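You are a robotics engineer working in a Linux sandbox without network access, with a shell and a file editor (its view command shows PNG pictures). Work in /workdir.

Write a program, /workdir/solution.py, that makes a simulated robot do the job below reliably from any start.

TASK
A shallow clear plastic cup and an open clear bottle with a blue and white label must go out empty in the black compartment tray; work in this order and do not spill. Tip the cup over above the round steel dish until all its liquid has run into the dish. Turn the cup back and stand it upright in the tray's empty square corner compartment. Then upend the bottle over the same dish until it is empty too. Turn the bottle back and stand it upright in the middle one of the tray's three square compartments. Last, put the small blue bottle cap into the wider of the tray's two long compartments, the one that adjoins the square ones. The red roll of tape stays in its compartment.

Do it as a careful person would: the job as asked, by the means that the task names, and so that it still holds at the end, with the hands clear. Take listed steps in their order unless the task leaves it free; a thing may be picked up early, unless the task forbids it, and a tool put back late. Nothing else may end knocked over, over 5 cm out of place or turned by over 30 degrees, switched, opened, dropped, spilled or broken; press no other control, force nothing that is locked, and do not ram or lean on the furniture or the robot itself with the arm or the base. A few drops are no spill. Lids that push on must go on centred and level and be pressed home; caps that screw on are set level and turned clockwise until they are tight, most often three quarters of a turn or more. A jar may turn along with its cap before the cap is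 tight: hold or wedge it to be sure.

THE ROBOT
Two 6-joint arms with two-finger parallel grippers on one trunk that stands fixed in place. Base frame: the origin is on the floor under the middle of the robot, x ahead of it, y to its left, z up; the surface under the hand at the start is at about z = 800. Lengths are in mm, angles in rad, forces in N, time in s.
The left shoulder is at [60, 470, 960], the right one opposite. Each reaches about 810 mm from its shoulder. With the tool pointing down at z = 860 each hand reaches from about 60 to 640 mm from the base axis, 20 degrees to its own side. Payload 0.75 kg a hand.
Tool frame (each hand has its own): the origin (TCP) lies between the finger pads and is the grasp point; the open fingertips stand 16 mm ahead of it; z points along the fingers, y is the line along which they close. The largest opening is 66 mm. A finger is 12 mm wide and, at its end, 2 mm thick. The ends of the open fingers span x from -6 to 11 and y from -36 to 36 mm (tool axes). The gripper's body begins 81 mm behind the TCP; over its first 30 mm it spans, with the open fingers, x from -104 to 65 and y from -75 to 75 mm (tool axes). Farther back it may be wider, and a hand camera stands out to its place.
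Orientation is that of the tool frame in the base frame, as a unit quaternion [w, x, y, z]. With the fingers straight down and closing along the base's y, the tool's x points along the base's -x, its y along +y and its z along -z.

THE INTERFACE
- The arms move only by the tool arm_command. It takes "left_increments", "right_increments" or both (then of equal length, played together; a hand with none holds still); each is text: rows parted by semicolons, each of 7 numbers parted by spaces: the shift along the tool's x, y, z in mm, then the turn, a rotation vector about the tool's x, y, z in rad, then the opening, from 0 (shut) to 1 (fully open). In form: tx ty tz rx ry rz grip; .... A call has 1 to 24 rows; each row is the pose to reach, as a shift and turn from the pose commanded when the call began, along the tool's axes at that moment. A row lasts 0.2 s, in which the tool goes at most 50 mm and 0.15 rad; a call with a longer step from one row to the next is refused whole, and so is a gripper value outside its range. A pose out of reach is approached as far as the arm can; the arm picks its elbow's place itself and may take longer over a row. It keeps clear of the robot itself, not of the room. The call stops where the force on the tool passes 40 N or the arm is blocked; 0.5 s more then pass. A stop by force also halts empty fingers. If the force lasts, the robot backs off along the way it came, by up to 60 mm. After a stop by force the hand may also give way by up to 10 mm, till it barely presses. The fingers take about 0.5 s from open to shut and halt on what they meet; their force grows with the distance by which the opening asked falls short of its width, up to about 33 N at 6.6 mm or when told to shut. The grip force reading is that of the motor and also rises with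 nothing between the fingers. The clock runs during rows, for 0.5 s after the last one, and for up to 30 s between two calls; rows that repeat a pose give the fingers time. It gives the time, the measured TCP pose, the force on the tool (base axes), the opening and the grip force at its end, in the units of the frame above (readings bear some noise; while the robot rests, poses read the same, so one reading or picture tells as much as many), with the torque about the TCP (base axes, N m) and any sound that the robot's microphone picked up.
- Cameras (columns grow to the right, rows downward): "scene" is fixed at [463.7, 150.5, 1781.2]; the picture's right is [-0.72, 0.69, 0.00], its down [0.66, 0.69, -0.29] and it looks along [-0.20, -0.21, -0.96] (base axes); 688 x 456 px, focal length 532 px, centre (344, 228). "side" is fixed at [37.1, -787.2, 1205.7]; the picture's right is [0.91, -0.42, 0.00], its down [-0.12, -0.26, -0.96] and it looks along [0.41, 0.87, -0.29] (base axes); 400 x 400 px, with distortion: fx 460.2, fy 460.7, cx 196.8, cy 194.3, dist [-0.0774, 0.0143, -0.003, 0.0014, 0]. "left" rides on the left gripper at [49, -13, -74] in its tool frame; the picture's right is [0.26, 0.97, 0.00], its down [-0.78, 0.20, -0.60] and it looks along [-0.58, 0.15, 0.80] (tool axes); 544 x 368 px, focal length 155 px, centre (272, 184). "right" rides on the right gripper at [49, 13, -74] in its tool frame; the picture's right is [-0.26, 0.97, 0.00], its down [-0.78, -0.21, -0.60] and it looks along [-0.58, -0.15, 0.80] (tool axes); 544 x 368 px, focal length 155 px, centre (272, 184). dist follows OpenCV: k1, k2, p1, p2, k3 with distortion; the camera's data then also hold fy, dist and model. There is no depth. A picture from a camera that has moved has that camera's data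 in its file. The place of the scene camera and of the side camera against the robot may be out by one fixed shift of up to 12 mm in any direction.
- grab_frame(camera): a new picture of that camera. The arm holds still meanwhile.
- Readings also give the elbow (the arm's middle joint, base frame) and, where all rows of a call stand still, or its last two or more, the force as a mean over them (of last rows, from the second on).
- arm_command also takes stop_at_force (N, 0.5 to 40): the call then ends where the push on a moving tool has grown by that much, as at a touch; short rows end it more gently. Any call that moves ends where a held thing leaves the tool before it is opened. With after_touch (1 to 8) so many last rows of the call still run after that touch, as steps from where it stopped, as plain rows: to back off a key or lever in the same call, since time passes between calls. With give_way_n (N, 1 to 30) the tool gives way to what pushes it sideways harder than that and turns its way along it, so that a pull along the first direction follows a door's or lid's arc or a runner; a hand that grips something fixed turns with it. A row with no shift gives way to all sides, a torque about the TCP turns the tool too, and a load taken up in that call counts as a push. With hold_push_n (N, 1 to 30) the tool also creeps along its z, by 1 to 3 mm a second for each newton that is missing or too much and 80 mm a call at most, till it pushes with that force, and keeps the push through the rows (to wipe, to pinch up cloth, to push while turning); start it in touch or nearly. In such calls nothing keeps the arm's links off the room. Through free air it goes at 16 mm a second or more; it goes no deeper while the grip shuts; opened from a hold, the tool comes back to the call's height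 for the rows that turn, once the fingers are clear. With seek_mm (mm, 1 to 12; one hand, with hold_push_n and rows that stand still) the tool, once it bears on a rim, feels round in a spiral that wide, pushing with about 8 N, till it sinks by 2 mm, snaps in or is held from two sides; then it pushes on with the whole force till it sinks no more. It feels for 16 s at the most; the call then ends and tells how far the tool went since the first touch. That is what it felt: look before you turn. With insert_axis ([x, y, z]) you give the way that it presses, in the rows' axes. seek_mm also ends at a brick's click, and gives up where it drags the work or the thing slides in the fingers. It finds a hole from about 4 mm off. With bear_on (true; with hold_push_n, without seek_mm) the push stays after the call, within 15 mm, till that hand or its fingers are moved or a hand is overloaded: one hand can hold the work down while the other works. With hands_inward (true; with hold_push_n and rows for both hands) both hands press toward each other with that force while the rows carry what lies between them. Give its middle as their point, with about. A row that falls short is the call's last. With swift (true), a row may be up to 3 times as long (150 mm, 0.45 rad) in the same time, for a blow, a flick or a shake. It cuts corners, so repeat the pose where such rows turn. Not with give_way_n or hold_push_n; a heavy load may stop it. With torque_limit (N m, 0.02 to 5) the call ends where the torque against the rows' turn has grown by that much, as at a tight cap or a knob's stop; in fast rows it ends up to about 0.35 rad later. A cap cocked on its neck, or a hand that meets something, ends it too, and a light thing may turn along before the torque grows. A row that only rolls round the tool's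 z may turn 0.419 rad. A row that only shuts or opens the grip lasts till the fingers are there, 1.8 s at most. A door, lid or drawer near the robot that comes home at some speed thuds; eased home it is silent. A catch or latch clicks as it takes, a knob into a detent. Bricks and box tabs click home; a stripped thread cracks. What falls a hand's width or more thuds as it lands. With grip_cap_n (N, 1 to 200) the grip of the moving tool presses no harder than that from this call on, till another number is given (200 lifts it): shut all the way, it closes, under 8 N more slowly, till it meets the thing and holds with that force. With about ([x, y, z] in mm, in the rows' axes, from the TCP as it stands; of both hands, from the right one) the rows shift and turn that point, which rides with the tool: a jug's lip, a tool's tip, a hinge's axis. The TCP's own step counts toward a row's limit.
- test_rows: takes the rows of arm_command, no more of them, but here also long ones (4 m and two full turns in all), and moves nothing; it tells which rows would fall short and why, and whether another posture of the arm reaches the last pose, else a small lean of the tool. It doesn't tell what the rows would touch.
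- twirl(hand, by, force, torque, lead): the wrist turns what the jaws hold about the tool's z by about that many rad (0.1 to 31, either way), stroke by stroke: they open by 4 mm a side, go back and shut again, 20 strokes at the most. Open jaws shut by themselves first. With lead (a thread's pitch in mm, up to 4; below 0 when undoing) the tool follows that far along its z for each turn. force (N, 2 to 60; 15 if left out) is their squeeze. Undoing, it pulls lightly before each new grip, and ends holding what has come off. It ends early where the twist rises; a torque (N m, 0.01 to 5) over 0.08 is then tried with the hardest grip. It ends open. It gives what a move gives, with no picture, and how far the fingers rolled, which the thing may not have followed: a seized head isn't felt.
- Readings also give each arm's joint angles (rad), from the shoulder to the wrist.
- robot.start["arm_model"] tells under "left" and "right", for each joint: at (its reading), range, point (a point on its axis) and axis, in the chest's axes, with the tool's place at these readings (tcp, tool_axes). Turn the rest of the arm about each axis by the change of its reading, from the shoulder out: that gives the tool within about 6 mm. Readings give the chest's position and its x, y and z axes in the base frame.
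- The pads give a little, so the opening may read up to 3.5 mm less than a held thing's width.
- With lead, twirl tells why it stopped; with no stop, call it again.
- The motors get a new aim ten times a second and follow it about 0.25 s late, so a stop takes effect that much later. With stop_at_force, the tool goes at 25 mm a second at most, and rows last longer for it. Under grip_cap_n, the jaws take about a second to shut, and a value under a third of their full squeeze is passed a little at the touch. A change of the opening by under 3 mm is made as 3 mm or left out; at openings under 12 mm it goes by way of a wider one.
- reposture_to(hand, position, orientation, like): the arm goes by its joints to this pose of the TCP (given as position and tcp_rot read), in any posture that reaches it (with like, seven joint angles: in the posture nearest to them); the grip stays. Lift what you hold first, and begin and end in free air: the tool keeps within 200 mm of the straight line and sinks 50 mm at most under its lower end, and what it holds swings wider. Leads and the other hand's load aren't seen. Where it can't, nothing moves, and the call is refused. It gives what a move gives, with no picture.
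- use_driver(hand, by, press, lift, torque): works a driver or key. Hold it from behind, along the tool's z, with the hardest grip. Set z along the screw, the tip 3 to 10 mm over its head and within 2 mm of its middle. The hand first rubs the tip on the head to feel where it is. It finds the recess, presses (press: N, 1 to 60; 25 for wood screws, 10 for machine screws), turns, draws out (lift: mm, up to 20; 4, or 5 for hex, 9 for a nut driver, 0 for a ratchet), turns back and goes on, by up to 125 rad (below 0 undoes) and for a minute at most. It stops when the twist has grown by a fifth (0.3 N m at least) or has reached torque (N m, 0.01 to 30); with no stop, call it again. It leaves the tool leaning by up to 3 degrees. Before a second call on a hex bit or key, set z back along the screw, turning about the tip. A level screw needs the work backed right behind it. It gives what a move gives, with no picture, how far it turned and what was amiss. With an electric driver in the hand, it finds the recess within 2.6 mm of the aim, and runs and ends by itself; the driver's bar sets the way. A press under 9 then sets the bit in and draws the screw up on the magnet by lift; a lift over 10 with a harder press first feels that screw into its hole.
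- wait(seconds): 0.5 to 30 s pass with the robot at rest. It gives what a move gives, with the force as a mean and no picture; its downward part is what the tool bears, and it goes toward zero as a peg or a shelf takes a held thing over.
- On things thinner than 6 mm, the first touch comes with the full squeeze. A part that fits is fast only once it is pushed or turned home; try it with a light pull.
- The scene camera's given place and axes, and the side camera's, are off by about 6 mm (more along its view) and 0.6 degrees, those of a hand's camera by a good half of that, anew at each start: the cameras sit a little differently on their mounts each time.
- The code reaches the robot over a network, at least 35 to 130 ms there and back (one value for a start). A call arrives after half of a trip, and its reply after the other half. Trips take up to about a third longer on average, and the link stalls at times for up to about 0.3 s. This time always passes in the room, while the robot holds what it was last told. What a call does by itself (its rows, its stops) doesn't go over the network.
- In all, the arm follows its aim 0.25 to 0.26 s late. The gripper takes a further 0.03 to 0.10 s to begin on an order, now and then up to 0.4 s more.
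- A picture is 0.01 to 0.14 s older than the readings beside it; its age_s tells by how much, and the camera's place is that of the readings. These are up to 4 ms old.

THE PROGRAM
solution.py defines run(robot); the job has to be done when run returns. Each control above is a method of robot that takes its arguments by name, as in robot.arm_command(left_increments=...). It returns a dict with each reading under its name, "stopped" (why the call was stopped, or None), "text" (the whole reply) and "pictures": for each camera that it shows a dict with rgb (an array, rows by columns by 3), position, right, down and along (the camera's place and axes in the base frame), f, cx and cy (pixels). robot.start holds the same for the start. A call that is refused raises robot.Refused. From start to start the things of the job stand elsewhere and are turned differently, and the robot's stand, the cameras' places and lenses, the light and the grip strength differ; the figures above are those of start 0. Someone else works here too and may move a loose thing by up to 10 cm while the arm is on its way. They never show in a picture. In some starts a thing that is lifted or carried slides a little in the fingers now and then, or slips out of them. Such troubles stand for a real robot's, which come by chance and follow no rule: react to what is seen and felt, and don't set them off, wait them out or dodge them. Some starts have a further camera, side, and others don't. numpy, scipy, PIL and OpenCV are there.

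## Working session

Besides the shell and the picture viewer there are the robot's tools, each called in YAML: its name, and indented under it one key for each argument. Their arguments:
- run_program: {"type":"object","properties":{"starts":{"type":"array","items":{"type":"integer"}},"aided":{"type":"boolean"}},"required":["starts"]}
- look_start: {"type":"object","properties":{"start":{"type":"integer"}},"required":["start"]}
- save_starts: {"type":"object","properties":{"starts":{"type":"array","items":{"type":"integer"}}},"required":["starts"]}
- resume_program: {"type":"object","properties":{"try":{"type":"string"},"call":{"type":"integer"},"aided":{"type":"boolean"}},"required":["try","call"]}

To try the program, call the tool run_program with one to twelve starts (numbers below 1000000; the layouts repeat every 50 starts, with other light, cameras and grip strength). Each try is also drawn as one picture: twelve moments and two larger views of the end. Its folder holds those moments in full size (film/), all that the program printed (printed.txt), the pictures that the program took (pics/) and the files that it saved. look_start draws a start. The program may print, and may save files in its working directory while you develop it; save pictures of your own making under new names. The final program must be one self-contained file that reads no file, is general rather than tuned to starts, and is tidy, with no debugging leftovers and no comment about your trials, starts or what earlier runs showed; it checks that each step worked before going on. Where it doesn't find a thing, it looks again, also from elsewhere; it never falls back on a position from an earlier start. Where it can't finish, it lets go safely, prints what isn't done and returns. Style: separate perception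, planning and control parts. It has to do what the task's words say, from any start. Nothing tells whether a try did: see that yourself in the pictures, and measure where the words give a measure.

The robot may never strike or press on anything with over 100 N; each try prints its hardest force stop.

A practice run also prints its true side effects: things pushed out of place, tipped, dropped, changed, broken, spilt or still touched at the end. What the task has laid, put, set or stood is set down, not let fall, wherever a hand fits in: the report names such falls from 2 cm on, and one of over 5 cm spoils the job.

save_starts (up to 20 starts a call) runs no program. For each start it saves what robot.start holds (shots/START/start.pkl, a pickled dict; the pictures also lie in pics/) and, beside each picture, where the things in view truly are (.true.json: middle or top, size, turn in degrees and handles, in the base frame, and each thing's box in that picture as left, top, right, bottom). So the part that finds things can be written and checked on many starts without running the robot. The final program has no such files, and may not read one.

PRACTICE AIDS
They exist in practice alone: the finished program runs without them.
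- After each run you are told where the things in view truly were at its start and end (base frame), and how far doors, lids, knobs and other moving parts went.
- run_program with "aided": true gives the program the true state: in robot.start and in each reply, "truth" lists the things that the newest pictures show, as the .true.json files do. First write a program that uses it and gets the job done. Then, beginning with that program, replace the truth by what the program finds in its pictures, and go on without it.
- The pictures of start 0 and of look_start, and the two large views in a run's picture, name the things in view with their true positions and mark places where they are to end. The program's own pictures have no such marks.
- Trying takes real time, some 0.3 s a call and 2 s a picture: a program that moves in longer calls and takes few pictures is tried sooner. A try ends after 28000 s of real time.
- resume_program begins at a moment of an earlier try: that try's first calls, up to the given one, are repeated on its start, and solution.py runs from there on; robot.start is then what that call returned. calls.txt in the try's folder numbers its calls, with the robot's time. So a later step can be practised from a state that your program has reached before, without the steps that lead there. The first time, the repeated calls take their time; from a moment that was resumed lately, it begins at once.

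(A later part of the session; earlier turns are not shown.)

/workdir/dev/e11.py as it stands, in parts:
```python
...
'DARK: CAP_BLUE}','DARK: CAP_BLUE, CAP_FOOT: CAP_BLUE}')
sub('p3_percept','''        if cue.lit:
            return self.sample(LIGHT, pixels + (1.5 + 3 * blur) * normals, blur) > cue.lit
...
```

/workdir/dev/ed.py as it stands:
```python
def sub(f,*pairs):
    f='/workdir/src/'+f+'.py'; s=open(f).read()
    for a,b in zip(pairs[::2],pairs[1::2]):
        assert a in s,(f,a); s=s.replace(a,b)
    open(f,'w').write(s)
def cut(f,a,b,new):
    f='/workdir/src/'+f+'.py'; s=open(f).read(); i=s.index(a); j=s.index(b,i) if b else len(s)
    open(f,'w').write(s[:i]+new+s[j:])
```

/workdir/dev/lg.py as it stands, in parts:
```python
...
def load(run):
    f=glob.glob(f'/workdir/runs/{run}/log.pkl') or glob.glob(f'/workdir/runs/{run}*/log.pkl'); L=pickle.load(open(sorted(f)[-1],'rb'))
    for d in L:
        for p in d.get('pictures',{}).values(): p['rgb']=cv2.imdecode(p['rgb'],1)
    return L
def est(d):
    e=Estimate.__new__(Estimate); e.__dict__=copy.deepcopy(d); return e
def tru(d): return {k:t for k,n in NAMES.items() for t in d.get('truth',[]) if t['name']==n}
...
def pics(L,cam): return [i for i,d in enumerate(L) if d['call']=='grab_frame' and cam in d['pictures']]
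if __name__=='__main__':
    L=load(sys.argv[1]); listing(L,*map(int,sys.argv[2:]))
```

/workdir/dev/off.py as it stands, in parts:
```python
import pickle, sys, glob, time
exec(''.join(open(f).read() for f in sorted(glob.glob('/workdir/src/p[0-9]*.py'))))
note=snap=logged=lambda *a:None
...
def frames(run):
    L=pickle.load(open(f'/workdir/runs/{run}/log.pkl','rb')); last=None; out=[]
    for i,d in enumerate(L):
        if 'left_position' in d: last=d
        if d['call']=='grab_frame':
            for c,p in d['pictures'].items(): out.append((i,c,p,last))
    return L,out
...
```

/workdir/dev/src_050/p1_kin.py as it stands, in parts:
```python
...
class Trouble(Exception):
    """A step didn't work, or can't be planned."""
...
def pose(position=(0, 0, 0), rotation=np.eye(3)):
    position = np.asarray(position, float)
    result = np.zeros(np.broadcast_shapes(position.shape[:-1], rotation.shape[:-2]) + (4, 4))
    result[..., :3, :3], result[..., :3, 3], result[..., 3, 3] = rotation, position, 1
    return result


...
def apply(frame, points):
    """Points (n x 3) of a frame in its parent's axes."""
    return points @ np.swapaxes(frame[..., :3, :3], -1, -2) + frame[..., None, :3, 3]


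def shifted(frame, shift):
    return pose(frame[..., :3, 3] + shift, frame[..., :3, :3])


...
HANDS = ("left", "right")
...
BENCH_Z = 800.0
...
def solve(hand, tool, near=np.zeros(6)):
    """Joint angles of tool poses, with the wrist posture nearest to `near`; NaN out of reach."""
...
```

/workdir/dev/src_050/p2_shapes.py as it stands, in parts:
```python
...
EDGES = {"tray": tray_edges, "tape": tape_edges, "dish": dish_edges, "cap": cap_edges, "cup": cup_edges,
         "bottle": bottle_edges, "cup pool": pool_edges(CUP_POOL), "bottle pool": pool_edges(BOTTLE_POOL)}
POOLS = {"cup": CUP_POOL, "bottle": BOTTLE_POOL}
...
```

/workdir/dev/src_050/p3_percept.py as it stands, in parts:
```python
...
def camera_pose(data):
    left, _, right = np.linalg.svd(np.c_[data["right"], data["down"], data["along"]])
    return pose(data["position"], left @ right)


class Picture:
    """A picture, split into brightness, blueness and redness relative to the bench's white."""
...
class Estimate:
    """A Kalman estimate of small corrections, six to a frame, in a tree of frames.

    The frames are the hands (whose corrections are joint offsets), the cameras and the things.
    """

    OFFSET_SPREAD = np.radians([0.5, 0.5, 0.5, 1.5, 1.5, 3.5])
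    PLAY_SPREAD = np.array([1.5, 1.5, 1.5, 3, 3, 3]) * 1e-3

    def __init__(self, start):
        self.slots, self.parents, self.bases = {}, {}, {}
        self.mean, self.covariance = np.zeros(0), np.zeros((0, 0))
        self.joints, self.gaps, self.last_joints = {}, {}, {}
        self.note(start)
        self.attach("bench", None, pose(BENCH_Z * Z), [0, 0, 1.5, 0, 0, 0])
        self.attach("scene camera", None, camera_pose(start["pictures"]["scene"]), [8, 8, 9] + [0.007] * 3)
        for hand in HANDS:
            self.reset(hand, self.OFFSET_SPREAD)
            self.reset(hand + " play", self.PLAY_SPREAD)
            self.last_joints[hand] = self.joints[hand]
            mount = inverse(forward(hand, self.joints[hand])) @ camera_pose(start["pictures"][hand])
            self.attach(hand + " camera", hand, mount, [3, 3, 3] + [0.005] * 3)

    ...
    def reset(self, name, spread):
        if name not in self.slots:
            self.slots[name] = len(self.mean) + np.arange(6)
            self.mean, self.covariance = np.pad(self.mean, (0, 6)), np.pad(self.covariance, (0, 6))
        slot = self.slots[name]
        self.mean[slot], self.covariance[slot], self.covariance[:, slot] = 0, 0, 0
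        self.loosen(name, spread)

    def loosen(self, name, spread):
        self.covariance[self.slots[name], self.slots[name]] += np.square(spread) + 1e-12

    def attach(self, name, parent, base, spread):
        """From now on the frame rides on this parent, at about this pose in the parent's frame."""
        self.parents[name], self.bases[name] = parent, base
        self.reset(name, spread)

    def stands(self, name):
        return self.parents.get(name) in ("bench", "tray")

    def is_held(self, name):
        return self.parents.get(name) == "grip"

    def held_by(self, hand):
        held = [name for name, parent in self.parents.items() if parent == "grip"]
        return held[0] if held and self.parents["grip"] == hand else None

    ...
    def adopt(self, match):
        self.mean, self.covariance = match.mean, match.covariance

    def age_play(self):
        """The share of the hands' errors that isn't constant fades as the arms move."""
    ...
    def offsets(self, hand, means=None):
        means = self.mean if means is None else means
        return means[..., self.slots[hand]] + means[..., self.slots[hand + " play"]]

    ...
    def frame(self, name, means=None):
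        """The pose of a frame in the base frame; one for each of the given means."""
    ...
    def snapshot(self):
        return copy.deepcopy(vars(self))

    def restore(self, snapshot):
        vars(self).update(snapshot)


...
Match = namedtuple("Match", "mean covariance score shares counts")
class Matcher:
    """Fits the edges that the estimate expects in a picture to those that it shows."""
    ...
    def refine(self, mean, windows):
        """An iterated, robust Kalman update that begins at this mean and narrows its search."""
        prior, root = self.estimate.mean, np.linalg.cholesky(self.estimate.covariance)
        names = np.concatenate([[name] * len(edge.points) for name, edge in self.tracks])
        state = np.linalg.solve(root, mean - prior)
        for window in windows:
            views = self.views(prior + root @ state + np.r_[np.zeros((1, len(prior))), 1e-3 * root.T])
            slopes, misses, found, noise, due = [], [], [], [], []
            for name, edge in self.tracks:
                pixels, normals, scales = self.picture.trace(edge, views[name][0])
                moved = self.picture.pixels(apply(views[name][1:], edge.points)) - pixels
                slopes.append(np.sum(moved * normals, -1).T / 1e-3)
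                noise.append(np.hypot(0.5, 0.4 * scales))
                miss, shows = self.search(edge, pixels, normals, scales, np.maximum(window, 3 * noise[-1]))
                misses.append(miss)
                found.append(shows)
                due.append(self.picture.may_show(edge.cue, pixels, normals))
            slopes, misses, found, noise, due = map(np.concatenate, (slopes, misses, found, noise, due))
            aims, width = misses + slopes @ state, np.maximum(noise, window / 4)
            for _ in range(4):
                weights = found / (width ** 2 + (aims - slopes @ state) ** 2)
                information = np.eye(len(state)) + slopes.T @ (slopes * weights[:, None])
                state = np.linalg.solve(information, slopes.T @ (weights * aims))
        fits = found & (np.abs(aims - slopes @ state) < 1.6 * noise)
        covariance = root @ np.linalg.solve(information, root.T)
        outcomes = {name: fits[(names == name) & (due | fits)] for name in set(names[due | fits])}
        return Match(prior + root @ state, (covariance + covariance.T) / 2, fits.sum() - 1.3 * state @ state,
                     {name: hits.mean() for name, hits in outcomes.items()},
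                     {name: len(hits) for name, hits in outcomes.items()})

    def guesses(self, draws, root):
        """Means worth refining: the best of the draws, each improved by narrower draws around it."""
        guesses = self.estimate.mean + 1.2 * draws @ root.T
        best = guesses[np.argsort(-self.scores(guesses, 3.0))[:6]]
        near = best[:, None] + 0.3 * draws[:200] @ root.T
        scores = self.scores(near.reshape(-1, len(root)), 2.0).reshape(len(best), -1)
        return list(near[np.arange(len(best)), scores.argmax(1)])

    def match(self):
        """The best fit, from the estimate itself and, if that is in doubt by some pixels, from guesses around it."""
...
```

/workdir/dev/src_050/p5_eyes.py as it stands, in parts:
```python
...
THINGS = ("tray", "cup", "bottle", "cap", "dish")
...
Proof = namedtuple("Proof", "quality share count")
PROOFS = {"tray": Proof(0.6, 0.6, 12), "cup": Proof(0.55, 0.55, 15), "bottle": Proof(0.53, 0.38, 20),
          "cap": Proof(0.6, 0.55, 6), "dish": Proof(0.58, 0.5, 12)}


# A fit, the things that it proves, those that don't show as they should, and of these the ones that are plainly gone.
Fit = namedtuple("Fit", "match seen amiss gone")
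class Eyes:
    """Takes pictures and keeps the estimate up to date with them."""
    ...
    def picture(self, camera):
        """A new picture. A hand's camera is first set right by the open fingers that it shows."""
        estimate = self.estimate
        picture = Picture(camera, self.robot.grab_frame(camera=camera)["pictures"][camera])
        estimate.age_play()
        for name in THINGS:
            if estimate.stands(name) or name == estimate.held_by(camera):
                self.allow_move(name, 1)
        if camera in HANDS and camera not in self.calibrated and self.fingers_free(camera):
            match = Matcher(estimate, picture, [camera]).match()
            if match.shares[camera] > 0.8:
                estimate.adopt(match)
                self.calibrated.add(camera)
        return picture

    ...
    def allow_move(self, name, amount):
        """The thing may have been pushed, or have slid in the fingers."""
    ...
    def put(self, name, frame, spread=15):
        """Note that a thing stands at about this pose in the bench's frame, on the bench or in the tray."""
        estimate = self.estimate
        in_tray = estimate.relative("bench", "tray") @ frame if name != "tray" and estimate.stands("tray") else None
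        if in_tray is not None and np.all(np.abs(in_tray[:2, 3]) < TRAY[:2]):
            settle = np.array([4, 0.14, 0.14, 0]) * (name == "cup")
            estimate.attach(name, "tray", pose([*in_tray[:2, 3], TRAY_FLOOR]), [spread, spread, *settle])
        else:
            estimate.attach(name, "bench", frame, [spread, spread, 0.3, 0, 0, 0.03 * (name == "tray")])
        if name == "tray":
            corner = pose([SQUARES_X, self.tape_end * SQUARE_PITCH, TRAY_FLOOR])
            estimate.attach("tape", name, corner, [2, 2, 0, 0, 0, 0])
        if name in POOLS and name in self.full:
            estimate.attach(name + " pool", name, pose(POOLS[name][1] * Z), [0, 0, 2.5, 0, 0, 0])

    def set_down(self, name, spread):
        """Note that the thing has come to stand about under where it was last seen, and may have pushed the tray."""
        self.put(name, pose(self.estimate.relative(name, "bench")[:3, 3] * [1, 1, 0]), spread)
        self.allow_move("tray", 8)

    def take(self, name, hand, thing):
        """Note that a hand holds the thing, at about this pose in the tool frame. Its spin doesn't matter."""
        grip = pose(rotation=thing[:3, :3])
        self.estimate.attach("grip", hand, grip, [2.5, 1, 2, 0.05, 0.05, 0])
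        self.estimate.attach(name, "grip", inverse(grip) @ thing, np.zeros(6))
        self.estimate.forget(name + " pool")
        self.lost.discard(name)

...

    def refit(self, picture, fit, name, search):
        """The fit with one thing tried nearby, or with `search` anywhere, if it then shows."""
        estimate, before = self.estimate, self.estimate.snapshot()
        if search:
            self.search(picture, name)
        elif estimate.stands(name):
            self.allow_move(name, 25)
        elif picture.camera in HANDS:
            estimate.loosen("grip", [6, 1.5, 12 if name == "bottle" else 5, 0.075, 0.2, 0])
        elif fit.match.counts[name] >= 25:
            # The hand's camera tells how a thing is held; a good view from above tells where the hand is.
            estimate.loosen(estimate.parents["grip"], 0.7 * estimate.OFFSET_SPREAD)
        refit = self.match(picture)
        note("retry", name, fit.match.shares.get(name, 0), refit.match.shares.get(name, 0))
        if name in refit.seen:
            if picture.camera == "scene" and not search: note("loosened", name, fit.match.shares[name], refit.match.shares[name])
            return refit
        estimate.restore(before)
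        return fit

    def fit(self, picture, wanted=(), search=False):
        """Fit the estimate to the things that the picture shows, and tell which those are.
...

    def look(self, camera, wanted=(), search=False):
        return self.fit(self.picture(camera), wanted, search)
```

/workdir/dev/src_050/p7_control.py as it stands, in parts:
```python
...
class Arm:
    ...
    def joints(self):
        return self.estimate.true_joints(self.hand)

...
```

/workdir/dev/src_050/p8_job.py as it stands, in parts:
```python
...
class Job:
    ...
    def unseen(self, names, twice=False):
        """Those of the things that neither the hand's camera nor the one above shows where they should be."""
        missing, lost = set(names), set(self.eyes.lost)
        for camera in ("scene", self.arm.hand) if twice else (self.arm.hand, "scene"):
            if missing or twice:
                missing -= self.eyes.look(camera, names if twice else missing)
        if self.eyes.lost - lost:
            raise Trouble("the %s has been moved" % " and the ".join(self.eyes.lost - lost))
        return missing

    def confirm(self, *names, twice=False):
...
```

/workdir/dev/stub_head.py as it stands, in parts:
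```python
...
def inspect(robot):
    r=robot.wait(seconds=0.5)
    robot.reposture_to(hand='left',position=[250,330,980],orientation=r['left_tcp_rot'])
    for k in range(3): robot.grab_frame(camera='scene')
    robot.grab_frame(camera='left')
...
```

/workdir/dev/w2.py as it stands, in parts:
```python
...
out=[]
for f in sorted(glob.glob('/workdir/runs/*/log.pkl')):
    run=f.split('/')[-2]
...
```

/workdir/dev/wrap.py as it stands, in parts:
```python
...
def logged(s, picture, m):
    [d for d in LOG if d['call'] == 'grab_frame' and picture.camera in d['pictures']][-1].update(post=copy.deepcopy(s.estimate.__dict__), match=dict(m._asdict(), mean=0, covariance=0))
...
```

```bash
cd /workdir/dev; export OMP_NUM_THREADS=1 OPENBLAS_NUM_THREADS=1; cat > w1.py <<'E'
from lg import *
import time
L=load('051_start313')
def go(e,i,tag):
    d=L[i]; e.joints=est(d['est']).joints; e.gaps=est(d['est']).gaps; e.age_play(); p=Picture('left',d['pictures']['left'])
    M=Matcher(e,p,[n for n in EDGES if n in e.bases]+['left'])
    root=np.linalg.cholesky(e.covariance); draws=np.random.default_rng(0).normal(size=(1500,len(root)))
    g=M.guesses(draws*1.3,root)
    ms=[M.refine(s,(10,7,5,3,2,2)) for s in g+[e.mean]]
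    print(tag,i)
    sd=np.sqrt(np.diag(e.covariance))
    for m in sorted(ms,key=lambda m:-m.score)[:7:3]:
        s=np.linalg.solve(root,m.mean-e.mean)
        print('   %.0f maha %.1f'%(m.score,s@s),{str(k):'%.2f/%d'%(m.shares[k],m.counts[k]) for k in sorted(m.shares)},e.frame('cup',m.mean)[:2,3].round(),e.frame('dish',m.mean)[:2,3].round(),np.degrees(e.offsets('left',m.mean)).round(1))
    m=max(ms,key=lambda m:m.shares['cup'])
    z=(m.mean-e.mean)/sd
    for k,sl in e.slots.items():
        if np.abs(z[sl]).max()>1.5: print('      ',k,z[sl].round(1),(m.mean-e.mean)[sl])
    return m
go(est(L[3]['post']),21,'only 3')
go(est(L[15]['post']),21,'3+15')
go(est(L[18]['post']),21,'3+15+18')
print(np.degrees(est(L[15]['post']).joints['left']),np.degrees(est(L[21]['post']).joints['left']))
E
python w1.py
```

```text
only 3 21
   29 maha 44.9 {'cup': '0.73/71', 'cup pool': '0.42/24', 'dish': '0.25/4', 'left': '0.61/36', 'tape': '0.50/2', 'tray': '0.50/2'} [287. 242.] [312. -50.] [-0.3 -0.7 -0.8  1.9  1.6 -0.2]
   26 maha 56.3 {'cup': '0.83/71', 'cup pool': '0.62/24', 'dish': '0.50/4', 'left': '0.61/36', 'tape': '0.00/2', 'tray': '1.00/1'} [283. 238.] [308. -54.] [-0.8 -0.4 -0.6  3.6  1.6  0.6]
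   20 maha 62.0 {'cup': '0.83/71', 'cup pool': '0.67/24', 'dish': '0.50/4', 'left': '0.61/36', 'tape': '0.50/2', 'tray': '1.00/1'} [281. 246.] [307. -47.] [-0.2  0.  -0.5  2.3  2.6 -1.3]
       scene camera [ 1.  -2.7  3.4  1.3 -0.7 -1. ] [  6.02 -15.61  10.24   0.01  -0.    -0.01]
       left [-0.7 -0.4 -1.1  1.7  1.5 -0.4] [-0.01 -0.   -0.01  0.05  0.04 -0.02]
       tray [-3.8  1.7 -0.2 -0.   0.   1. ] [-21.62   9.23  -0.05  -0.     0.     0.01]
       cup [-4.4  1.6  0.1 -0.  -0.   0. ] [-25.71   9.2    0.02  -0.    -0.     0.  ]
       cup pool [-0.   0.  -4.9 -0.   0.  -0. ] [-0.   0.  -5.7 -0.   0.  -0. ]
       bottle [-4.2  1.6  0.  -0.   0.  -0. ] [-23.34   8.6    0.    -0.     0.    -0.  ]
       cap [-4.2  1.8  0.  -0.   0.   0. ] [-23.39   9.83   0.    -0.     0.     0.  ]
       dish [-4.1  1.6  0.   0.   0.  -0. ] [-22.98   8.98   0.     0.     0.    -0.  ]
3+15 21
   45 maha 2.6 {'cup': '0.22/72', 'cup pool': '0.17/24', 'dish': '0.50/4', 'left': '0.61/36', 'tape': '0.33/3', 'tray': '0.75/4'} [307. 235.] [330. -57.] [ 0.2 -0.5 -0.3  3.1 -0.5  1.3]
   32 maha 51.2 {'cup': '0.82/72', 'cup pool': '0.62/24', 'dish': '0.25/4', 'left': '0.61/36', 'tape': '0.00/3', 'tray': '1.00/2'} [281. 237.] [308. -55.] [-0.3 -0.3 -0.7  3.4  1.7 -0.1]
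   26 maha 56.0 {'cup': '0.83/72', 'cup pool': '0.62/24', 'dish': '0.25/4', 'left': '0.61/36', 'tape': '0.00/3', 'tray': '1.00/1'} [280. 239.] [306. -53.] [-0.7  0.  -0.5  3.7  2.1  0.7]
       scene camera [ 0.1 -2.8  3.4  1.3 -1.  -1. ] [  0.76 -15.97  10.25   0.    -0.    -0.01]
       left [-1.7  0.1 -0.8  0.8  1.8 -1.2] [-0.01  0.   -0.01  0.01  0.04 -0.03]
       tray [-4.2  0.5 -0.   0.   0.   1. ] [-23.4    2.5   -0.01   0.     0.     0.01]
       cup [-4.8  0.5 -0.  -0.  -0.   0. ] [-27.36   2.35  -0.01  -0.    -0.     0.  ]
       cup pool [-0.   0.  -5.1  0.   0.   0. ] [-0.    0.   -5.88  0.    0.    0.  ]
       bottle [-4.7  0.4  0.  -0.   0.   0. ] [-25.     1.92   0.    -0.     0.     0.  ]
       cap [-4.6  0.7  0.   0.   0.   0. ] [-25.08   3.05   0.     0.     0.     0.  ]
       dish [-4.6  0.5 -0.   0.   0.   0. ] [-24.75   2.26  -0.     0.     0.     0.  ]
3+15+18 21
   46 maha 13.7 {'cup': '0.43/70', 'cup pool': '0.38/24', 'dish': '0.25/4', 'left': '0.61/36', 'tape': '0.33/3', 'tray': '0.25/4'} [293. 236.] [323. -56.] [ 0.2 -1.  -0.7  2.4  0.5  1.2]
   38 maha 47.9 {'cup': '0.83/70', 'cup pool': '0.67/24', 'dish': '0.25/4', 'left': '0.61/36', 'tape': '0.33/3', 'tray': '1.00/2'} [279. 238.] [310. -54.] [-0.4 -0.  -0.5  3.6  1.9  0.7]
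   36 maha 47.7 {'cup': '0.81/70', 'cup pool': '0.62/24', 'dish': '0.25/4', 'left': '0.61/36', 'tape': '0.33/3', 'tray': '1.00/2'} [280. 238.] [310. -54.] [-0.5 -0.  -0.5  3.7  1.9  0.8]
       scene camera [-0.1 -2.6  3.1  1.  -1.2 -1.4] [ -0.41 -14.35   8.63   0.    -0.    -0.01]
       left [-1.1  0.  -0.9  0.6  1.6 -1.1] [-0.01  0.   -0.01  0.    0.03 -0.03]
       tray [-3.5  0.1 -0.   0.   0.   1.4] [-19.32   0.59  -0.01   0.     0.     0.01]
       cup [-4.2  0.2 -0.  -0.  -0.   0. ] [-23.95   0.74  -0.01  -0.    -0.     0.  ]
       cup pool [-0.   0.  -4.8  0.   0.   0. ] [-0.    0.   -5.18  0.    0.    0.  ]
       bottle [-4.1 -0.   0.  -0.   0.   0. ] [-21.74  -0.02   0.    -0.     0.     0.  ]
       cap [-4.   0.3 -0.   0.   0.   0. ] [-21.6    1.48  -0.     0.     0.     0.  ]
       dish [-3.9  0.1  0.  -0.   0.  -0. ] [-21.03   0.34   0.    -0.     0.    -0.  ]
[ -0.11 -16.62  97.12   0.    86.17  -0.11] [  34.09   38.27   73.11   13.01  102.39 -133.5 ]
```

```bash
cd /workdir/dev; cat ed.py build.sh; rm -rf src_051; cp -r ../src src_051; for r in 010 011 013 014 015 016 017 030 047 048 050; do d=$(ls -d ../runs/${r}_* | head -1); python - <<E
import pickle
L=pickle.load(open('$d/log.pkl','rb')); print('$d','truth' in L[0], len(L), sum(d['call']=='grab_frame' for d in L), [d['text'] for d in L if d['call']=='note' and d['text'].startswith(('errand','INJ'))][:6])
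E
done
```

```text
def sub(f,*pairs):
    f='/workdir/src/'+f+'.py'; s=open(f).read()
    for a,b in zip(pairs[::2],pairs[1::2]):
        assert a in s,(f,a); s=s.replace(a,b)
    open(f,'w').write(s)
def cut(f,a,b,new):
    f='/workdir/src/'+f+'.py'; s=open(f).read(); i=s.index(a); j=s.index(b,i) if b else len(s)
    open(f,'w').write(s[:i]+new+s[j:])
#!/bin/bash
cd /workdir
if [ "$1" = final ]; then cat src/p[0-9]*.py | grep -Ev '^\s*(if .*: )?(note|snap|logged)\(' > solution.py
else cat src/p[0-9]*.py dev/wrap.py dev/opt.py > solution.py; fi
python -c "import solution" && wc -l solution.py
../runs/010_start10 True 229 75 ['errand cup left 52.64', 'errand bottle right 23.0', 'errand cap right 67.0']
../runs/011_start14 True 194 63 ['errand cup left 59.83', 'errand cup right 90.0', 'errand bottle right 23.0', 'errand cap right 60.0']
../runs/013_start10 True 91 29 ['errand cup left 52.64', 'errand cup right 90.0']
../runs/014_start0 True 285 90 ['errand cup left 45.2', 'INJ shift cup 60 -50', 'errand cup left 38.59', 'errand cup right 90.0', 'errand bottle right 17.0', 'INJ shift bottle -40 70']
../runs/015_start2 True 217 70 ['errand cup right 59.83', 'INJ shift cup -15 12', 'errand cup right 90.0', 'errand bottle right 23.0', 'INJ shift bottle 18 10', 'INJ shift dish 14 -14']
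../runs/016_start3 True 286 90 ['errand cup left 59.83', 'INJ stop', 'errand cup right 90.0', 'errand bottle left 23.0', 'INJ stop', 'errand cap left 82.0']
../runs/048_start200 False 203 68 ['errand cup left 38.59', 'errand cup right 90.0', 'errand bottle right 23.0', 'errand cap right 67.0']
../runs/050_start52 True 192 63 ['errand cup right 59.83', 'INJ offgoal 12 2', 'errand cup right 90.0', 'errand bottle right 23.0', 'errand cap right 67.0']Traceback (most recent call last):
  File "<stdin>", line 2, in <module>
FileNotFoundError: [Errno 2] No such file or directory: '../runs/017_start8/log.pkl'
Traceback (most recent call last):
  File "<stdin>", line 2, in <module>
FileNotFoundError: [Errno 2] No such file or directory: '../runs/030_start8/log.pkl'
Traceback (most recent call last):
  File "<stdin>", line 2, in <module>
FileNotFoundError: [Errno 2] No such file or directory: '../runs/047_start8/log.pkl'
```

```bash
cd /workdir/dev; export OMP_NUM_THREADS=1 OPENBLAS_NUM_THREADS=1
sed -i "s#^exec(''.join(open(f).read() for f in sorted(glob.glob('/workdir/src/p\[0-9\]\*.py'))))#import os\nexec(''.join(open(f).read() for f in sorted(glob.glob(os.environ.get('SRC','/workdir/src')+'/p[0-9]*.py'))))#" off.py; head -4 off.py
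cat > rq.py <<'E'
"""replay runs through a variant of the perception: rq.py TAG part parts [runs]"""
from lg import *
import off, inspect
def replay(run):
    L=load(run); NOTES=[]; out=[]
    class R: start=L[0]; cur=None; grab_frame=lambda s,camera: s.cur
    r=R(); eyes=Eyes(r); e=eyes.estimate; errand=None; goal=False; got={}
    off.note=lambda *a: NOTES.append(' '.join(str(np.round(x,2)) if isinstance(x,(float,np.ndarray)) else str(x) for x in a))
    off.logged=lambda s,p,m: got.update(m=m)
    C=[i for i,d in enumerate(L) if d['call']!='note' and 'side' not in (d.get('pictures',{}) if d['call']=='grab_frame' else {})]
    cam=lambda i: list(L[i]['pictures'])[0] if i is not None and L[i]['call']=='grab_frame' else None
    seen=set(); fresh=False
    for i,d in enumerate(L):
        if 'left_position' in d: e.note(d); fresh=False if d['call']!='start' else fresh
        if d['call']=='note':
            w=d['text'].split()
            if w[0]=='errand': errand=w[1]; goal=False; fresh=True
            if w[0]=='goal': goal=True
            if w[0]=='release': goal=False
            if w[0]=='tilt' and float(w[1])>95: eyes.full.discard(errand)
            if w[:2]==['INJ','shift']: e.bases[w[2]]=shifted(e.bases[w[2]],[float(w[3]),float(w[4]),0])
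        if i not in C or d['call']!='grab_frame': continue
        k=C.index(i); prev=cam(C[k-1]); nxt=cam(C[k+1]) if k+1<len(C) else None
        c=cam(i); r.cur=d; old=d['est']
        for n in ('cup','bottle','cap'):
            po,pn=old['parents'].get(n),e.parents.get(n)
            if po=='grip' and pn!='grip': eyes.take(n,old['parents']['grip'],old['bases']['grip']@old['bases'][n])
            if pn=='grip' and po!='grip': eyes.set_down(n,3)
        if 'post' not in d: continue
        held=e.held_by('left') or e.held_by('right'); NOTES.clear()
        between=[L[j]['text'] for j in range(i,C[k+1] if k+1<len(C) else len(L)) if L[j]['call']=='note']
        pair={errand}|({'dish' if held in eyes.full else 'tray'} if held else set())
        search=False; steady=set()
        if c=='scene':
            if nxt in HANDS and not any(t.startswith('errand') for t in between): wanted=pair
            elif prev in HANDS and errand and (pair-seen): wanted=({errand}|({'tray'} if goal else set()))-seen
            else: wanted=THINGS; search=True
        elif fresh: wanted=()
        elif prev=='scene': wanted=pair; steady=seen
        else: wanted={errand}|({'tray'} if goal else set())
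        p=eyes.picture(c); kw=dict(steady=steady) if 'steady' in inspect.signature(eyes.fit).parameters else {}
        seen=eyes.fit(p,wanted,search,**kw); T=tru(d); m=got['m']
        err={k:apply(e.frame(k),np.array([[0,0,T[k]['size'][2]/2]]))[0]-T[k]['centre'] for k in THINGS if k in T and k in e.bases}
        out.append(dict(i=i,c=c,seen=seen,wanted=set(wanted),notes=list(NOTES),shares={str(k):v for k,v in m.shares.items()},counts={str(k):v for k,v in m.counts.items()},err=err,held=held,goal=goal,
            pos={k:e.frame(k)[:3,3] for k in THINGS if k in e.bases},off={h:e.offsets(h) for h in HANDS},post=copy.deepcopy(vars(e)) if os.environ.get('POST') else None))
    return out
def show(out):
    for o in out:
        print(o['i'],o['c'][0],' '.join('%s%s %.2f/%d%s'%(k[:3],'*'*(k==o['held']),o['shares'][k],o['counts'][k],str(o['err'][k].round().astype(int)).replace('  ',' ') if k in o['err'] else '') for k in THINGS if k in o['shares']),'|',' '.join(n for n in o['notes'] if not n.startswith('search')))
if __name__=='__main__':
    tag,part_,parts=sys.argv[1],int(sys.argv[2]),int(sys.argv[3])
    runs=sys.argv[4:] or [f.split('/')[-2] for f in sorted(glob.glob('/workdir/runs/*/log.pkl')) if f.split('/')[-2][:3] in ('010','011','012','015','048','049','050','051')]
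    os.makedirs('/tmp/rq/'+tag,exist_ok=True)
    for run in runs[part_::parts]:
        try: out=replay(run)
        except Exception as x:
            import traceback; print(run,traceback.format_exc()[-400:]); continue
        pickle.dump(out,open(f'/tmp/rq/{tag}/{run}.pkl','wb'))
        if len(runs)==1: show(out)
E
time SRC=/workdir/dev/src_051 python rq.py base 0 1 051_start313 | head -24 | cut -c1-220
```

```text
import pickle, sys, glob, time
import os
exec(''.join(open(f).read() for f in sorted(glob.glob(os.environ.get('SRC','/workdir/src')+'/p[0-9]*.py'))))
note=snap=logged=lambda *a:None
3 s tra 1.00/62 cup 0.74/65 bot 0.79/68 cap 1.00/24 dis 0.78/58 | retry tray 0 1.0 retry cup 0 0.72 retry bottle 0 0.79 retry cap 0 1.0 retry dish 0 0.78
15 l cap 1.00/31 | 
18 s tra 1.00/62 cup 0.73/15 bot 0.79/68 cap 1.00/24 dis 0.80/59 | retry cup 0.47 0.73 loosened cup 0.47 0.73
21 l  | retry cup 0.39 0.46 amiss cup 0.39/70 tray 0.25/4 dish 0.25/4
27 l tra 1.00/6 cup 0.76/66 dis 0.80/5 | retry cup 0.21 0.73 amiss bottle 0.25/4
31 l tra 1.00/5 cup 0.91/57 dis 0.80/5 | amiss bottle 0.12/16
37 l tra 1.00/6 cup* 0.98/46 dis 0.80/5 | amiss bottle 0.14/22
40 l tra 1.00/6 cup* 0.91/47 dis 1.00/5 | amiss bottle 0.07/41
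46 s tra 1.00/62 bot 0.59/68 cap 1.00/24 dis 0.92/39 | retry cup 0.39 0.43 amiss cup 0.39/46
49 l cup* 0.96/46 | retry dish 0.16 0.32 amiss bottle 0.38/40 dish 0.16/19
57 l cup* 0.80/46 | amiss cap 0.17/6 tray 0.17/6 dish 0.14/28
62 l cup* 0.89/45 bot 0.20/41 | amiss dish 0.10/20
66 s tra 0.98/54 bot 0.69/68 cap 1.00/24 dis 0.50/32 | retry cup 0.21 0.29 retry dish 0.19 0.5 loosened dish 0.19 0.5 amiss cup 0.21/38
71 l cup* 0.93/45 | retry tray 0.27 0.54 amiss tray 0.27/11 dish 0.12/24
78 s tra 0.98/54 bot 0.69/68 cap 0.96/24 | retry cup 0.3 0.27 retry dish 0.21 0.39 amiss cup 0.30/37 dish 0.21/28
82 l cup* 0.96/45 | retry tray 0.33 0.29 amiss tray 0.33/6 dish 0.04/24
87 s tra 0.96/54 bot 0.75/68 cap 0.96/24 | retry cup 0.32 0.29 retry dish 0.29 0.39 retry dish 0.29 0.29 amiss cup 0.32/38 dish 0.29/28
96 s tra 1.00/62 cup* 0.77/62 bot 0.76/68 cap 0.83/24 dis 0.71/52 | retry dish 0.21 0.71 loosened dish 0.21 0.71
101 s tra 0.98/53 bot 0.75/68 cap 0.88/24 | retry cup 0.27 0.27 amiss cup 0.27/37 dish 0.38/24
104 l cup* 0.93/45 | retry tray 0.45 0.4 amiss cap 0.50/2 tray 0.45/11 dish 0.13/23
109 s tra 0.96/54 bot 0.78/68 cap 0.96/24 | retry cup 0.27 0.27 amiss cup 0.27/37 dish 0.30/23
112 l cup* 0.93/46 | retry tray 0.14 0.55 amiss tray 0.14/7 dish 0.09/22
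119 l cup* 0.91/46 | retry tray 0.33 0.33 amiss tray 0.33/15 dish 0.10/20
122 s tra 0.96/54 bot 0.75/68 cap 0.92/24 | retry cup 0.29 0.38 amiss cup 0.29/34 dish 0.30/23Exception ignored on flushing sys.stdout:
BrokenPipeError: [Errno 32] Broken pipe

real	2m26.493s
user	2m25.723s
sys	0m0.578s
```

```bash
cd /workdir/dev; export OMP_NUM_THREADS=1 OPENBLAS_NUM_THREADS=1; python - <<'E'
from ed import *
sub('p3_percept',
'''    OFFSET_SPREAD = np.radians([0.5, 0.5, 0.5, 1.5, 1.5, 3.5])
''','''    OFFSET_SPREAD = np.radians([0.6, 0.5, 0.5, 2.0, 1.5, 3.5])
    BENCH_SPREAD = np.array([8, 8, 1.5, 0, 0, 0])
''',
'''        self.attach("bench", None, pose(BENCH_Z * Z), [0, 0, 1.5, 0, 0, 0])
        self.attach("scene camera", None, camera_pose(start["pictures"]["scene"]), [8, 8, 9] + [0.007] * 3)
''','''        self.attach("bench", None, pose(BENCH_Z * Z), self.BENCH_SPREAD)
        above = shifted(camera_pose(start["pictures"]["scene"]), -BENCH_Z * Z)
        self.attach("scene camera", "bench", above, [6, 6, 9] + [0.007] * 3)
''',
'''    The frames are the hands (whose corrections are joint offsets), the cameras and the things.
''','''    The frames are the hands (whose corrections are joint offsets), the bench, the cameras and the things.
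''')
sub('p5_eyes',
'''                self.allow_move(name, 1)
''','''                self.allow_move(name, 1)
            if name + " pool" in estimate.bases:
                estimate.reset(name + " pool", POOL_SPREAD)
''',
'''pose(POOLS[name][1] * Z), [0, 0, 2.5, 0, 0, 0])''','''pose(POOLS[name][1] * Z), POOL_SPREAD)''',
'''          "cap": Proof(0.6, 0.55, 6), "dish": Proof(0.58, 0.5, 12)}

''','''          "cap": Proof(0.6, 0.55, 6), "dish": Proof(0.58, 0.5, 12)}
# A liquid's level seems to differ from view to view, so it is fitted anew in each picture.
POOL_SPREAD = np.array([0, 0, 2.5, 0, 0, 0])
''')
E
rm -rf src_A; cp -r ../src src_A; time SRC=/workdir/dev/src_A python rq.py A 0 1 051_start313 | head -24 | cut -c1-220
```

```text
3 s tra 1.00/62 cup 0.74/65 bot 0.79/68 cap 1.00/24 dis 0.78/58 | retry tray 0 1.0 retry cup 0 0.74 retry bottle 0 0.79 retry cap 0 1.0 retry dish 0 0.78
15 l cap 1.00/31 | 
18 s tra 1.00/62 cup 0.73/15 bot 0.81/68 cap 1.00/24 dis 0.80/59 | retry cup 0.47 0.73 loosened cup 0.47 0.73
21 l tra 1.00/2 cup 0.83/70 | amiss dish 0.25/4
27 l tra 1.00/2 cup 0.84/64 bot 1.00/2 dis 1.00/6 | 
31 l tra 1.00/4 cup 0.93/57 dis 0.57/7 | amiss bottle 0.11/9
37 l tra 1.00/5 cup* 0.98/46 dis 1.00/7 | amiss bottle 0.32/25
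40 l tra 1.00/5 cup* 0.91/46 dis 1.00/7 | amiss bottle 0.32/34
46 s tra 1.00/62 cup* 0.83/46 bot 0.68/53 cap 1.00/24 dis 0.84/38 | retry cup 0.35 0.83 loosened cup 0.35 0.83
49 l cup* 0.96/46 bot 0.60/52 dis 0.90/10 | 
57 l cup* 0.78/46 cap 0.88/25 dis 0.73/22 | 
62 l cup* 0.84/45 bot 0.66/47 | amiss dish 0.27/15
66 s tra 1.00/53 cup* 0.89/38 bot 0.79/48 cap 0.75/24 | amiss dish 0.29/7
71 l tra 0.86/22 cup* 0.93/45 | amiss dish 0.25/16
78 s tra 1.00/51 cup* 0.91/32 bot 0.70/57 cap 0.88/24 | amiss dish 0.00/7
82 l tra 1.00/19 cup* 0.93/45 | amiss dish 0.25/16
87 s tra 1.00/51 cup* 0.97/32 bot 0.77/57 cap 1.00/24 | retry dish 0.0 1.0 retry dish 0.0 0.0 amiss dish 0.00/7
96 s tra 1.00/62 cup* 0.74/61 bot 0.75/68 cap 1.00/24 dis 0.51/59 | 
101 s tra 1.00/51 cup* 1.00/31 bot 0.72/65 cap 1.00/24 dis 0.62/8 | 
104 l tra 0.95/22 cup* 0.89/46 cap 1.00/3 | amiss dish 0.29/17
109 s tra 1.00/51 cup* 0.97/32 bot 0.75/61 cap 0.96/24 dis 0.50/8 | 
112 l tra 1.00/17 cup* 0.93/46 | amiss dish 0.26/19 cap 0.50/2
119 l tra 0.95/19 cup* 0.91/44 | amiss dish 0.19/16
122 s tra 0.96/51 cup* 1.00/34 bot 0.75/59 cap 0.92/24 dis 0.57/7 | 
real	1m26.195s
user	1m25.611s
sys	0m0.472s
```

```bash
cd /workdir/dev; export OMP_NUM_THREADS=1 OPENBLAS_NUM_THREADS=1; python - <<'E'
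from ed import *
sub('p3_percept',
'''    def attach(self, name, parent, base, spread):
''','''    def doubt(self, hand):
        """The hand may be elsewhere than thought, against the bench and all that the camera above shows."""
        self.loosen(hand, 0.7 * self.OFFSET_SPREAD)
        self.loosen("bench", 0.7 * self.BENCH_SPREAD * [1, 1, 0, 0, 0, 0])

    def attach(self, name, parent, base, spread):
''',
'''        return Match(prior + root @ state, (covariance + covariance.T) / 2, fits.sum() - 1.3 * state @ state,
''','''        score = fits.sum() - 40 * np.log1p(state @ state / 30)
        return Match(prior + root @ state, (covariance + covariance.T) / 2, score,
''')
cut('p5_eyes','    def refit(self','    def look(self','''    def loosen(self, picture, fit, name, steady):
        """Allow for the likeliest reason why a thing doesn't show where it should."""
        estimate, by_hand = self.estimate, picture.camera in HANDS
        if estimate.stands(name) and by_hand and name in steady and fit.match.counts[name] >= 10:
            estimate.doubt(picture.camera)
        elif estimate.stands(name):
            self.allow_move(name, 25)
        elif by_hand:
            estimate.loosen("grip", [6, 1.5, 12 if name == "bottle" else 5, 0.075, 0.2, 0])
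        elif fit.match.counts[name] >= 25:
            estimate.doubt(estimate.parents["grip"])

    def refit(self, picture, fit, name, change):
        """The fit after a change of the estimate, if the thing then shows. Else the change is undone."""
        before = self.estimate.snapshot()
        change()
        refit = self.match(picture)
        note("retry", name, fit.match.shares.get(name, 0), refit.match.shares.get(name, 0), fit.match.counts.get(name, 0), name in refit.seen)
        if name in refit.seen:
            return refit
        self.estimate.restore(before)
        return fit

    def fit(self, picture, wanted=(), search=False, steady=()):
        """Fit the estimate to the things that the picture shows, and tell which those are.

        Wanted things that don't show where they should are tried nearby, and with `search` anywhere.
        The steady ones have just been seen by another camera, so it isn't they that have moved.
        A standing thing that is gone from the picture taken from above counts as lost.
        """
        estimate, fit, above = self.estimate, self.match(picture), picture.camera == "scene"
        for name in THINGS:
            if name in fit.amiss and (name in wanted or above and name in fit.gone - self.lost):
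                fit = self.refit(picture, fit, name, lambda: self.loosen(picture, fit, name, steady))
            if search and name in wanted and name in (fit.amiss | self.lost) - fit.seen and not estimate.is_held(name):
                fit = self.refit(picture, fit, name, lambda: self.search(picture, name))
        self.lost = self.lost - fit.seen | {name for name in fit.gone if above and estimate.stands(name)}
        if fit.amiss:
            note("amiss", *["%s %.2f/%d" % (name, fit.match.shares[name], fit.match.counts[name]) for name in fit.amiss])
            fit = self.match(picture, set(THINGS) - fit.amiss)
        estimate.adopt(fit.match)
        logged(self, picture, fit.match)
        return fit.seen

''')
sub('p5_eyes','''    def look(self, camera, wanted=(), search=False):
        return self.fit(self.picture(camera), wanted, search)
''','''    def look(self, camera, wanted=(), search=False, steady=()):
        return self.fit(self.picture(camera), wanted, search, steady)
''')
sub('p8_job','''        missing, lost = set(names), set(self.eyes.lost)
        for camera in ("scene", self.arm.hand) if twice else (self.arm.hand, "scene"):
            if missing or twice:
                missing -= self.eyes.look(camera, names if twice else missing)
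        if self.eyes.lost - lost:
            raise Trouble("the %s has been moved" % " and the ".join(self.eyes.lost - lost))
        return missing
''','''        names, seen, lost = set(names), set(), set(self.eyes.lost)
        for camera in ("scene", self.arm.hand) if twice else (self.arm.hand, "scene"):
            if twice or names - seen:
                seen |= self.eyes.look(camera, names if twice else names - seen, steady=seen)
        if self.eyes.lost - lost:
            raise Trouble("the %s has been moved" % " and the ".join(self.eyes.lost - lost))
        return names - seen
''')
E
rm -rf src_C; cp -r ../src src_C
(SRC=/workdir/dev/src_051 nohup python rq.py base 0 1 > /tmp/rq_base.txt 2>&1 &) ; (SRC=/workdir/dev/src_C nohup python rq.py C 0 1 > /tmp/rq_C.txt 2>&1 &) ; python lg.py 051_start318 135 185 | cut -c1-200
```

```text
135 ## tilt 139.06
138   t283 r [ 1.1 -0.7  0.2] [  0   0   1 -21   0  15] F7 g50.9
139 right  bottle 0.77/64 dish 0.80/5 
140   t288 r [-1.7  1.7  0.7] [-3  1  0 11  0 -8] F9 g50.9
141 scene  tray 0.98/53 cup 1.00/48 bottle 0.98/54 cap 1.00/24 dish 0.91/56 
142 right  tray 1.00/14 cup 1.00/12 bottle 0.80/64 cap 1.00/19 dish 0.91/22 
143 ## goal bottle [-38.5   0.    4. ]
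144   t290 r [-1.1  0.7  1.3] [ -1   3  -3  12   4 -12] F9 g50.9
145   t291 r [-0.8 -0.5 -0.2] [-1  3 -2 -1 -3  9] F10 g50.9
146 scene  tray 1.00/52 cup 1.00/48 bottle 0.90/51 cap 1.00/24 dish 0.91/56 
147 right  tray 1.00/16 cup 0.94/16 bottle 0.78/64 cap 1.00/21 dish 0.91/23 
148   t294 r [-0.3 -0.7 -0.6] [ 3  2 -2  6 -6  0] F8 g50.9
149 right  tray 0.95/19 cup 0.79/33 bottle 0.78/64 cap 1.00/17 dish 0.83/24 
150   t297 r [ 0.6  0.1 -0.3] [ 5  1  2  7 -8 -3] F8 g50.9
151 right  tray 0.95/20 cup 0.68/34 bottle 0.77/64 cap 1.00/9 dish 0.83/23 
152 ## release bottle [ 0.81  0.52 -0.29] 0.16
154   t303 r [ 0.9  0.8 -1.9] [  4 -11   4   6   2   4] F14 g65.9
155 right  tray 0.53/32 bottle 0.61/80 dish 0.86/22 0.94
156 ## amiss cup 0.40/20
158 ## TROUBLE the right arm was stopped: out of reach
160 scene  tray 0.98/62 cup 1.00/48 bottle 0.70/69 cap 1.00/24 dish 0.91/56 
161   t312 r [ 1.2 -0.6  4.9] [ 10   4  11 -24  -9  15] F9 g65.9
162 right  tray 0.94/16 bottle 0.60/45 cap 0.97/30 dish 0.68/25 0.94
163 ## amiss cup 0.00/3
165   t318 r [-0.2 -0.7 -1.2] [ 2  1 -5  1  3  6] F14 g65.9
167 scene  tray 1.00/62 cup 1.00/48 bottle 0.80/69 cap 1.00/24 dish 0.91/56 
168 scene  tray 1.00/62 cup 1.00/48 bottle 0.83/69 cap 1.00/24 dish 0.91/56 
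169 ## errand cap right 60.0
170 right  tray 1.00/20 0.94
172   t329 r [-0.6 -0.9 -6.7] [ 0 -8 -4 -1  4  3] F23 g65.9
173 scene  tray 1.00/40 cup 1.00/19 dish 0.79/48 
174 right  cap 1.00/31 dish 1.00/1 0.94
176   t334 r [-0.9  1.  -0.7] [-2  2 -8  0 13  0] F27 g53.9
177 right  cap 0.80/30 0.92
178   t336 r [-1.1 -0.2 -2.7] [-2 -5  3  4 -5 -5] F26 g53.8
179   t337 r [0.4 2.  5.3] [-2  5  6  4 -2 -5] F22 g53.9
180   t338 r [-0.9 -1.6 -3.1] [ 0 -2 -4  2 -2  1] F8 g53.9
181   t339 r [1.5 2.1 8.4] [ 1 10  5 -5 -1  9] F6 g53.9
182 right  cap 0.88/24 0.97
183   t341 r [-1.4 -3.2 -2.7] [  2   7 -21  -3   8   6] F10 g53.9
184   t342 r [-0.3 -1.7 -1.9] [ 2  0 -3 -3 -3  4] F25 g53.9
185   t343 r [-0.5  0.6 -0.5] [-1  0 -2  1  4 -3] F4 g53.9
```

```bash
cd /workdir/dev; export OMP_NUM_THREADS=1 OPENBLAS_NUM_THREADS=1; python - <<'E'
from lg import *
L=load('051_start318')
for i in (153,154,157,159,161,164,165):
    d=L[i]
    if 'right_joint angles' in d: print(i,d['call'],np.round(d['right_joint angles'],2),np.round(d['right_position']),d['stopped'])
d=L[157]; print(d['text'][:900]); print(d['kw'])
E
```

```text
153 arm_command [ 1.06  0.15  0.    2.61  0.36 -0.75 -0.12] [ 293. -154.  883.] None
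154 arm_command [ 1.19  0.04  0.    2.81  0.48 -0.86 -0.11] [ 244. -196.  882.] None
157 arm_command [ 0.96 -0.75  0.    2.8   0.22 -0.02 -0.17] [ 225. -238.  993.] None
159 arm_command [ 0.96 -0.75  0.    2.8   0.21 -0.02 -0.17] [ 225. -238.  993.] None
161 arm_command [ 0.91 -0.87  0.    2.6   0.07  0.3  -0.03] [ 232. -242. 1062.] None
164 reposture_to [ 0.91 -0.87  0.    2.6   0.07  0.3  -0.03] [ 232. -242. 1063.] None
165 arm_command [ 0.01 -0.3   0.    1.71 -0.09  1.53  0.05] [ 366. -483. 1116.] None
t: 308.2
left_position: [371.9, 473.6, 1124.9]
left_tcp_rot: [0.122, -0.005, 0.993, 0.0]
left_wrist_force: [-0.8, -0.3, 0.5]
left_ft_torque: [-0.02, 0.03, 0.02]
left_finger_gap: 65.9
left_gripper_force: 0.0
left_joint angles: [-0.014, -0.298, 0.0, 1.688, 0.002, 1.51, -0.003]
left_elbow: [29.0, 470.0, 1264.2]
right_position: [224.9, -237.9, 992.7]
right_tcp_rot: [0.462, -0.372, 0.764, 0.251]
right_wrist_force: [0.7, 2.6, -10.7]
right_ft_torque: [0.28, -0.16, -0.09]
right_finger_gap: 65.9
right_gripper_force: 0.1
right_joint angles: [0.956, -0.747, 0.0, 2.798, 0.218, -0.019, -0.173]
right_elbow: [-31.9, -601.0, 1220.8]
right hand out of reach, approached as far as the arm can: row 12 (row 12: the arm can't take that pose from this posture; short by 16.0 mm and 0.035 rad)
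right joints allow a turn about the tool's z of: [4.363, -4.014]
chest position: [-0.1, -0.0, 960.0]
chest axes: [[1.0, 
{'right_increments': '-6.67863 1.33419 -0.20994 -0.01509 0.00321 0.01185 1.00000; -12.62594 3.13390 -3.08783 -0.03369 0.00557 0.02030 1.00000; -21.30943 5.55795 -5.58855 -0.05398 0.00244 0.02885 1.00000; -25.97009 6.16480 -10.92377 -0.07277 0.00973 0.03225 1.00000; -36.34592 7.98591 -15.36375 -0.09437 0.00544 0.03625 1.00000; -41.79104 7.60884 -23.06900 -0.11325 0.01308 0.03365 1.00000; -53.74989 7.86480 -30.49390 -0.13287 0.00740 0.02929 1.00000; -59.16551 5.29089 -41.33449 -0.14627 0.01553 0.01665 1.00000; -71.51789 2.39316 -52.52270 -0.15560 0.00862 0.00008 1.00000; -75.20677 -3.99885 -66.64198 -0.15333 0.01789 -0.02469 1.00000; -85.98590 -11.75376 -81.69403 -0.14045 0.01073 -0.05299 1.00000; -90.81560 -22.85801 -98.66649 -0.11149 0.01287 -0.08523 1.00000; -99.65320 -39.73867 -103.76920 -0.05159 0.05459 -0.08437 1.00000; -111.05791 -61.49160 -98.35701 0.02417 0.13796 -0.05212 1.00000; -122.51834 -84.65931 -96.51767 0.09835 0.21633 -0.00851 1.00000; -132.69890 -108.46612 -97.50863 0.16882 0.29373 0.03517 1.00000; -141.49774 -132.07700 -101.20899 0.23570 0.36809 0.08815 1.00000; -148.89568 -155.25599 -107.44656 0.29842 0.43975 0.13564 1.00000; -155.03054 -175.85244 -115.24894 0.35229 0.50490 0.19596 1.00000; -159.92451 -195.56197 -124.78867 0.40317 0.56665 0.24510 1.00000; -163.91987 -211.91946 -134.53604 0.44438 0.62010 0.30352 1.00000; -166.94553 -227.19953 -145.10973 0.48327 0.67019 0.34902 1.00000; -169.46909 -239.14406 -154.77333 0.51187 0.71210 0.39871 1.00000; -171.27266 -250.31552 -164.70753 0.54247 0.74974 0.44216 1.00000'}
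```

```bash
cd /workdir/dev; cat > rc.py <<'E'
"""compare replays: rc.py TAG1 TAG2"""
import pickle,glob,sys,numpy as np,collections
np.set_printoptions(precision=1,suppress=True,linewidth=200)
tags=sys.argv[1:]; runs=sorted(set.intersection(*[{f.split('/')[-1][:-4] for f in glob.glob(f'/tmp/rq/{t}/*.pkl')} for t in tags])); print(len(runs),'runs')
D={t:{r:pickle.load(open(f'/tmp/rq/{t}/{r}.pkl','rb')) for r in runs} for t in tags}
for t in tags:
    miss=collections.Counter(); retry=collections.Counter(); E=collections.defaultdict(list)
    for r,out in D[t].items():
        for o in out[1:]:
            cam='s' if o['c']=='scene' else 'h'
            for n in o['notes']:
                w=n.split()
                if w[0]=='amiss':
                    for k,v in zip(w[1::2],w[2::2]):
                        if k in o['wanted'] and int(v.split('/')[1])>=10: miss[cam,k+'*'*(k==o['held'])]+=1
                if w[0]=='retry': retry[cam,w[1]+'*'*(w[1]==o['held'])]+=1
            h=o['held']
            if h and h in o['err'] and cam=='h':
                if o['goal'] and 'tray' in o['err']: E[h+'-tray'].append((*(o['err'][h]-o['err']['tray']),r,o['i']))
                elif 'dish' in o['wanted'] and 'dish' in o['err']: E[h+'-dish'].append((*(o['err'][h]-o['err']['dish']),r,o['i']))
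    print('==',t); print(' amiss',sorted(miss.items())); print(' retry',sorted(retry.items()))
    for k,v in sorted(E.items()):
        a=np.array([x[:3] for x in v]); d=np.linalg.norm(a[:,:2],axis=1); w=np.argsort(-d)[:3]
        print(' ',k,len(a),'rms',np.sqrt((a**2).mean(0)),'worst',[(round(d[j],1),v[j][3],v[j][4]) for j in w])
E
sleep 570; ls /tmp/rq/base /tmp/rq/C | wc -l; cat /tmp/rq_*.txt
```

```text
16
```

```bash
cd /workdir/dev; while [ $(ls /tmp/rq/C | wc -l) -lt 20 ]; do sleep 20; done; python rc.py base C
```

```text
Still running in the background as job /tmp/bash_jobs.1000/36bda92b6412 (pid 10506).
```

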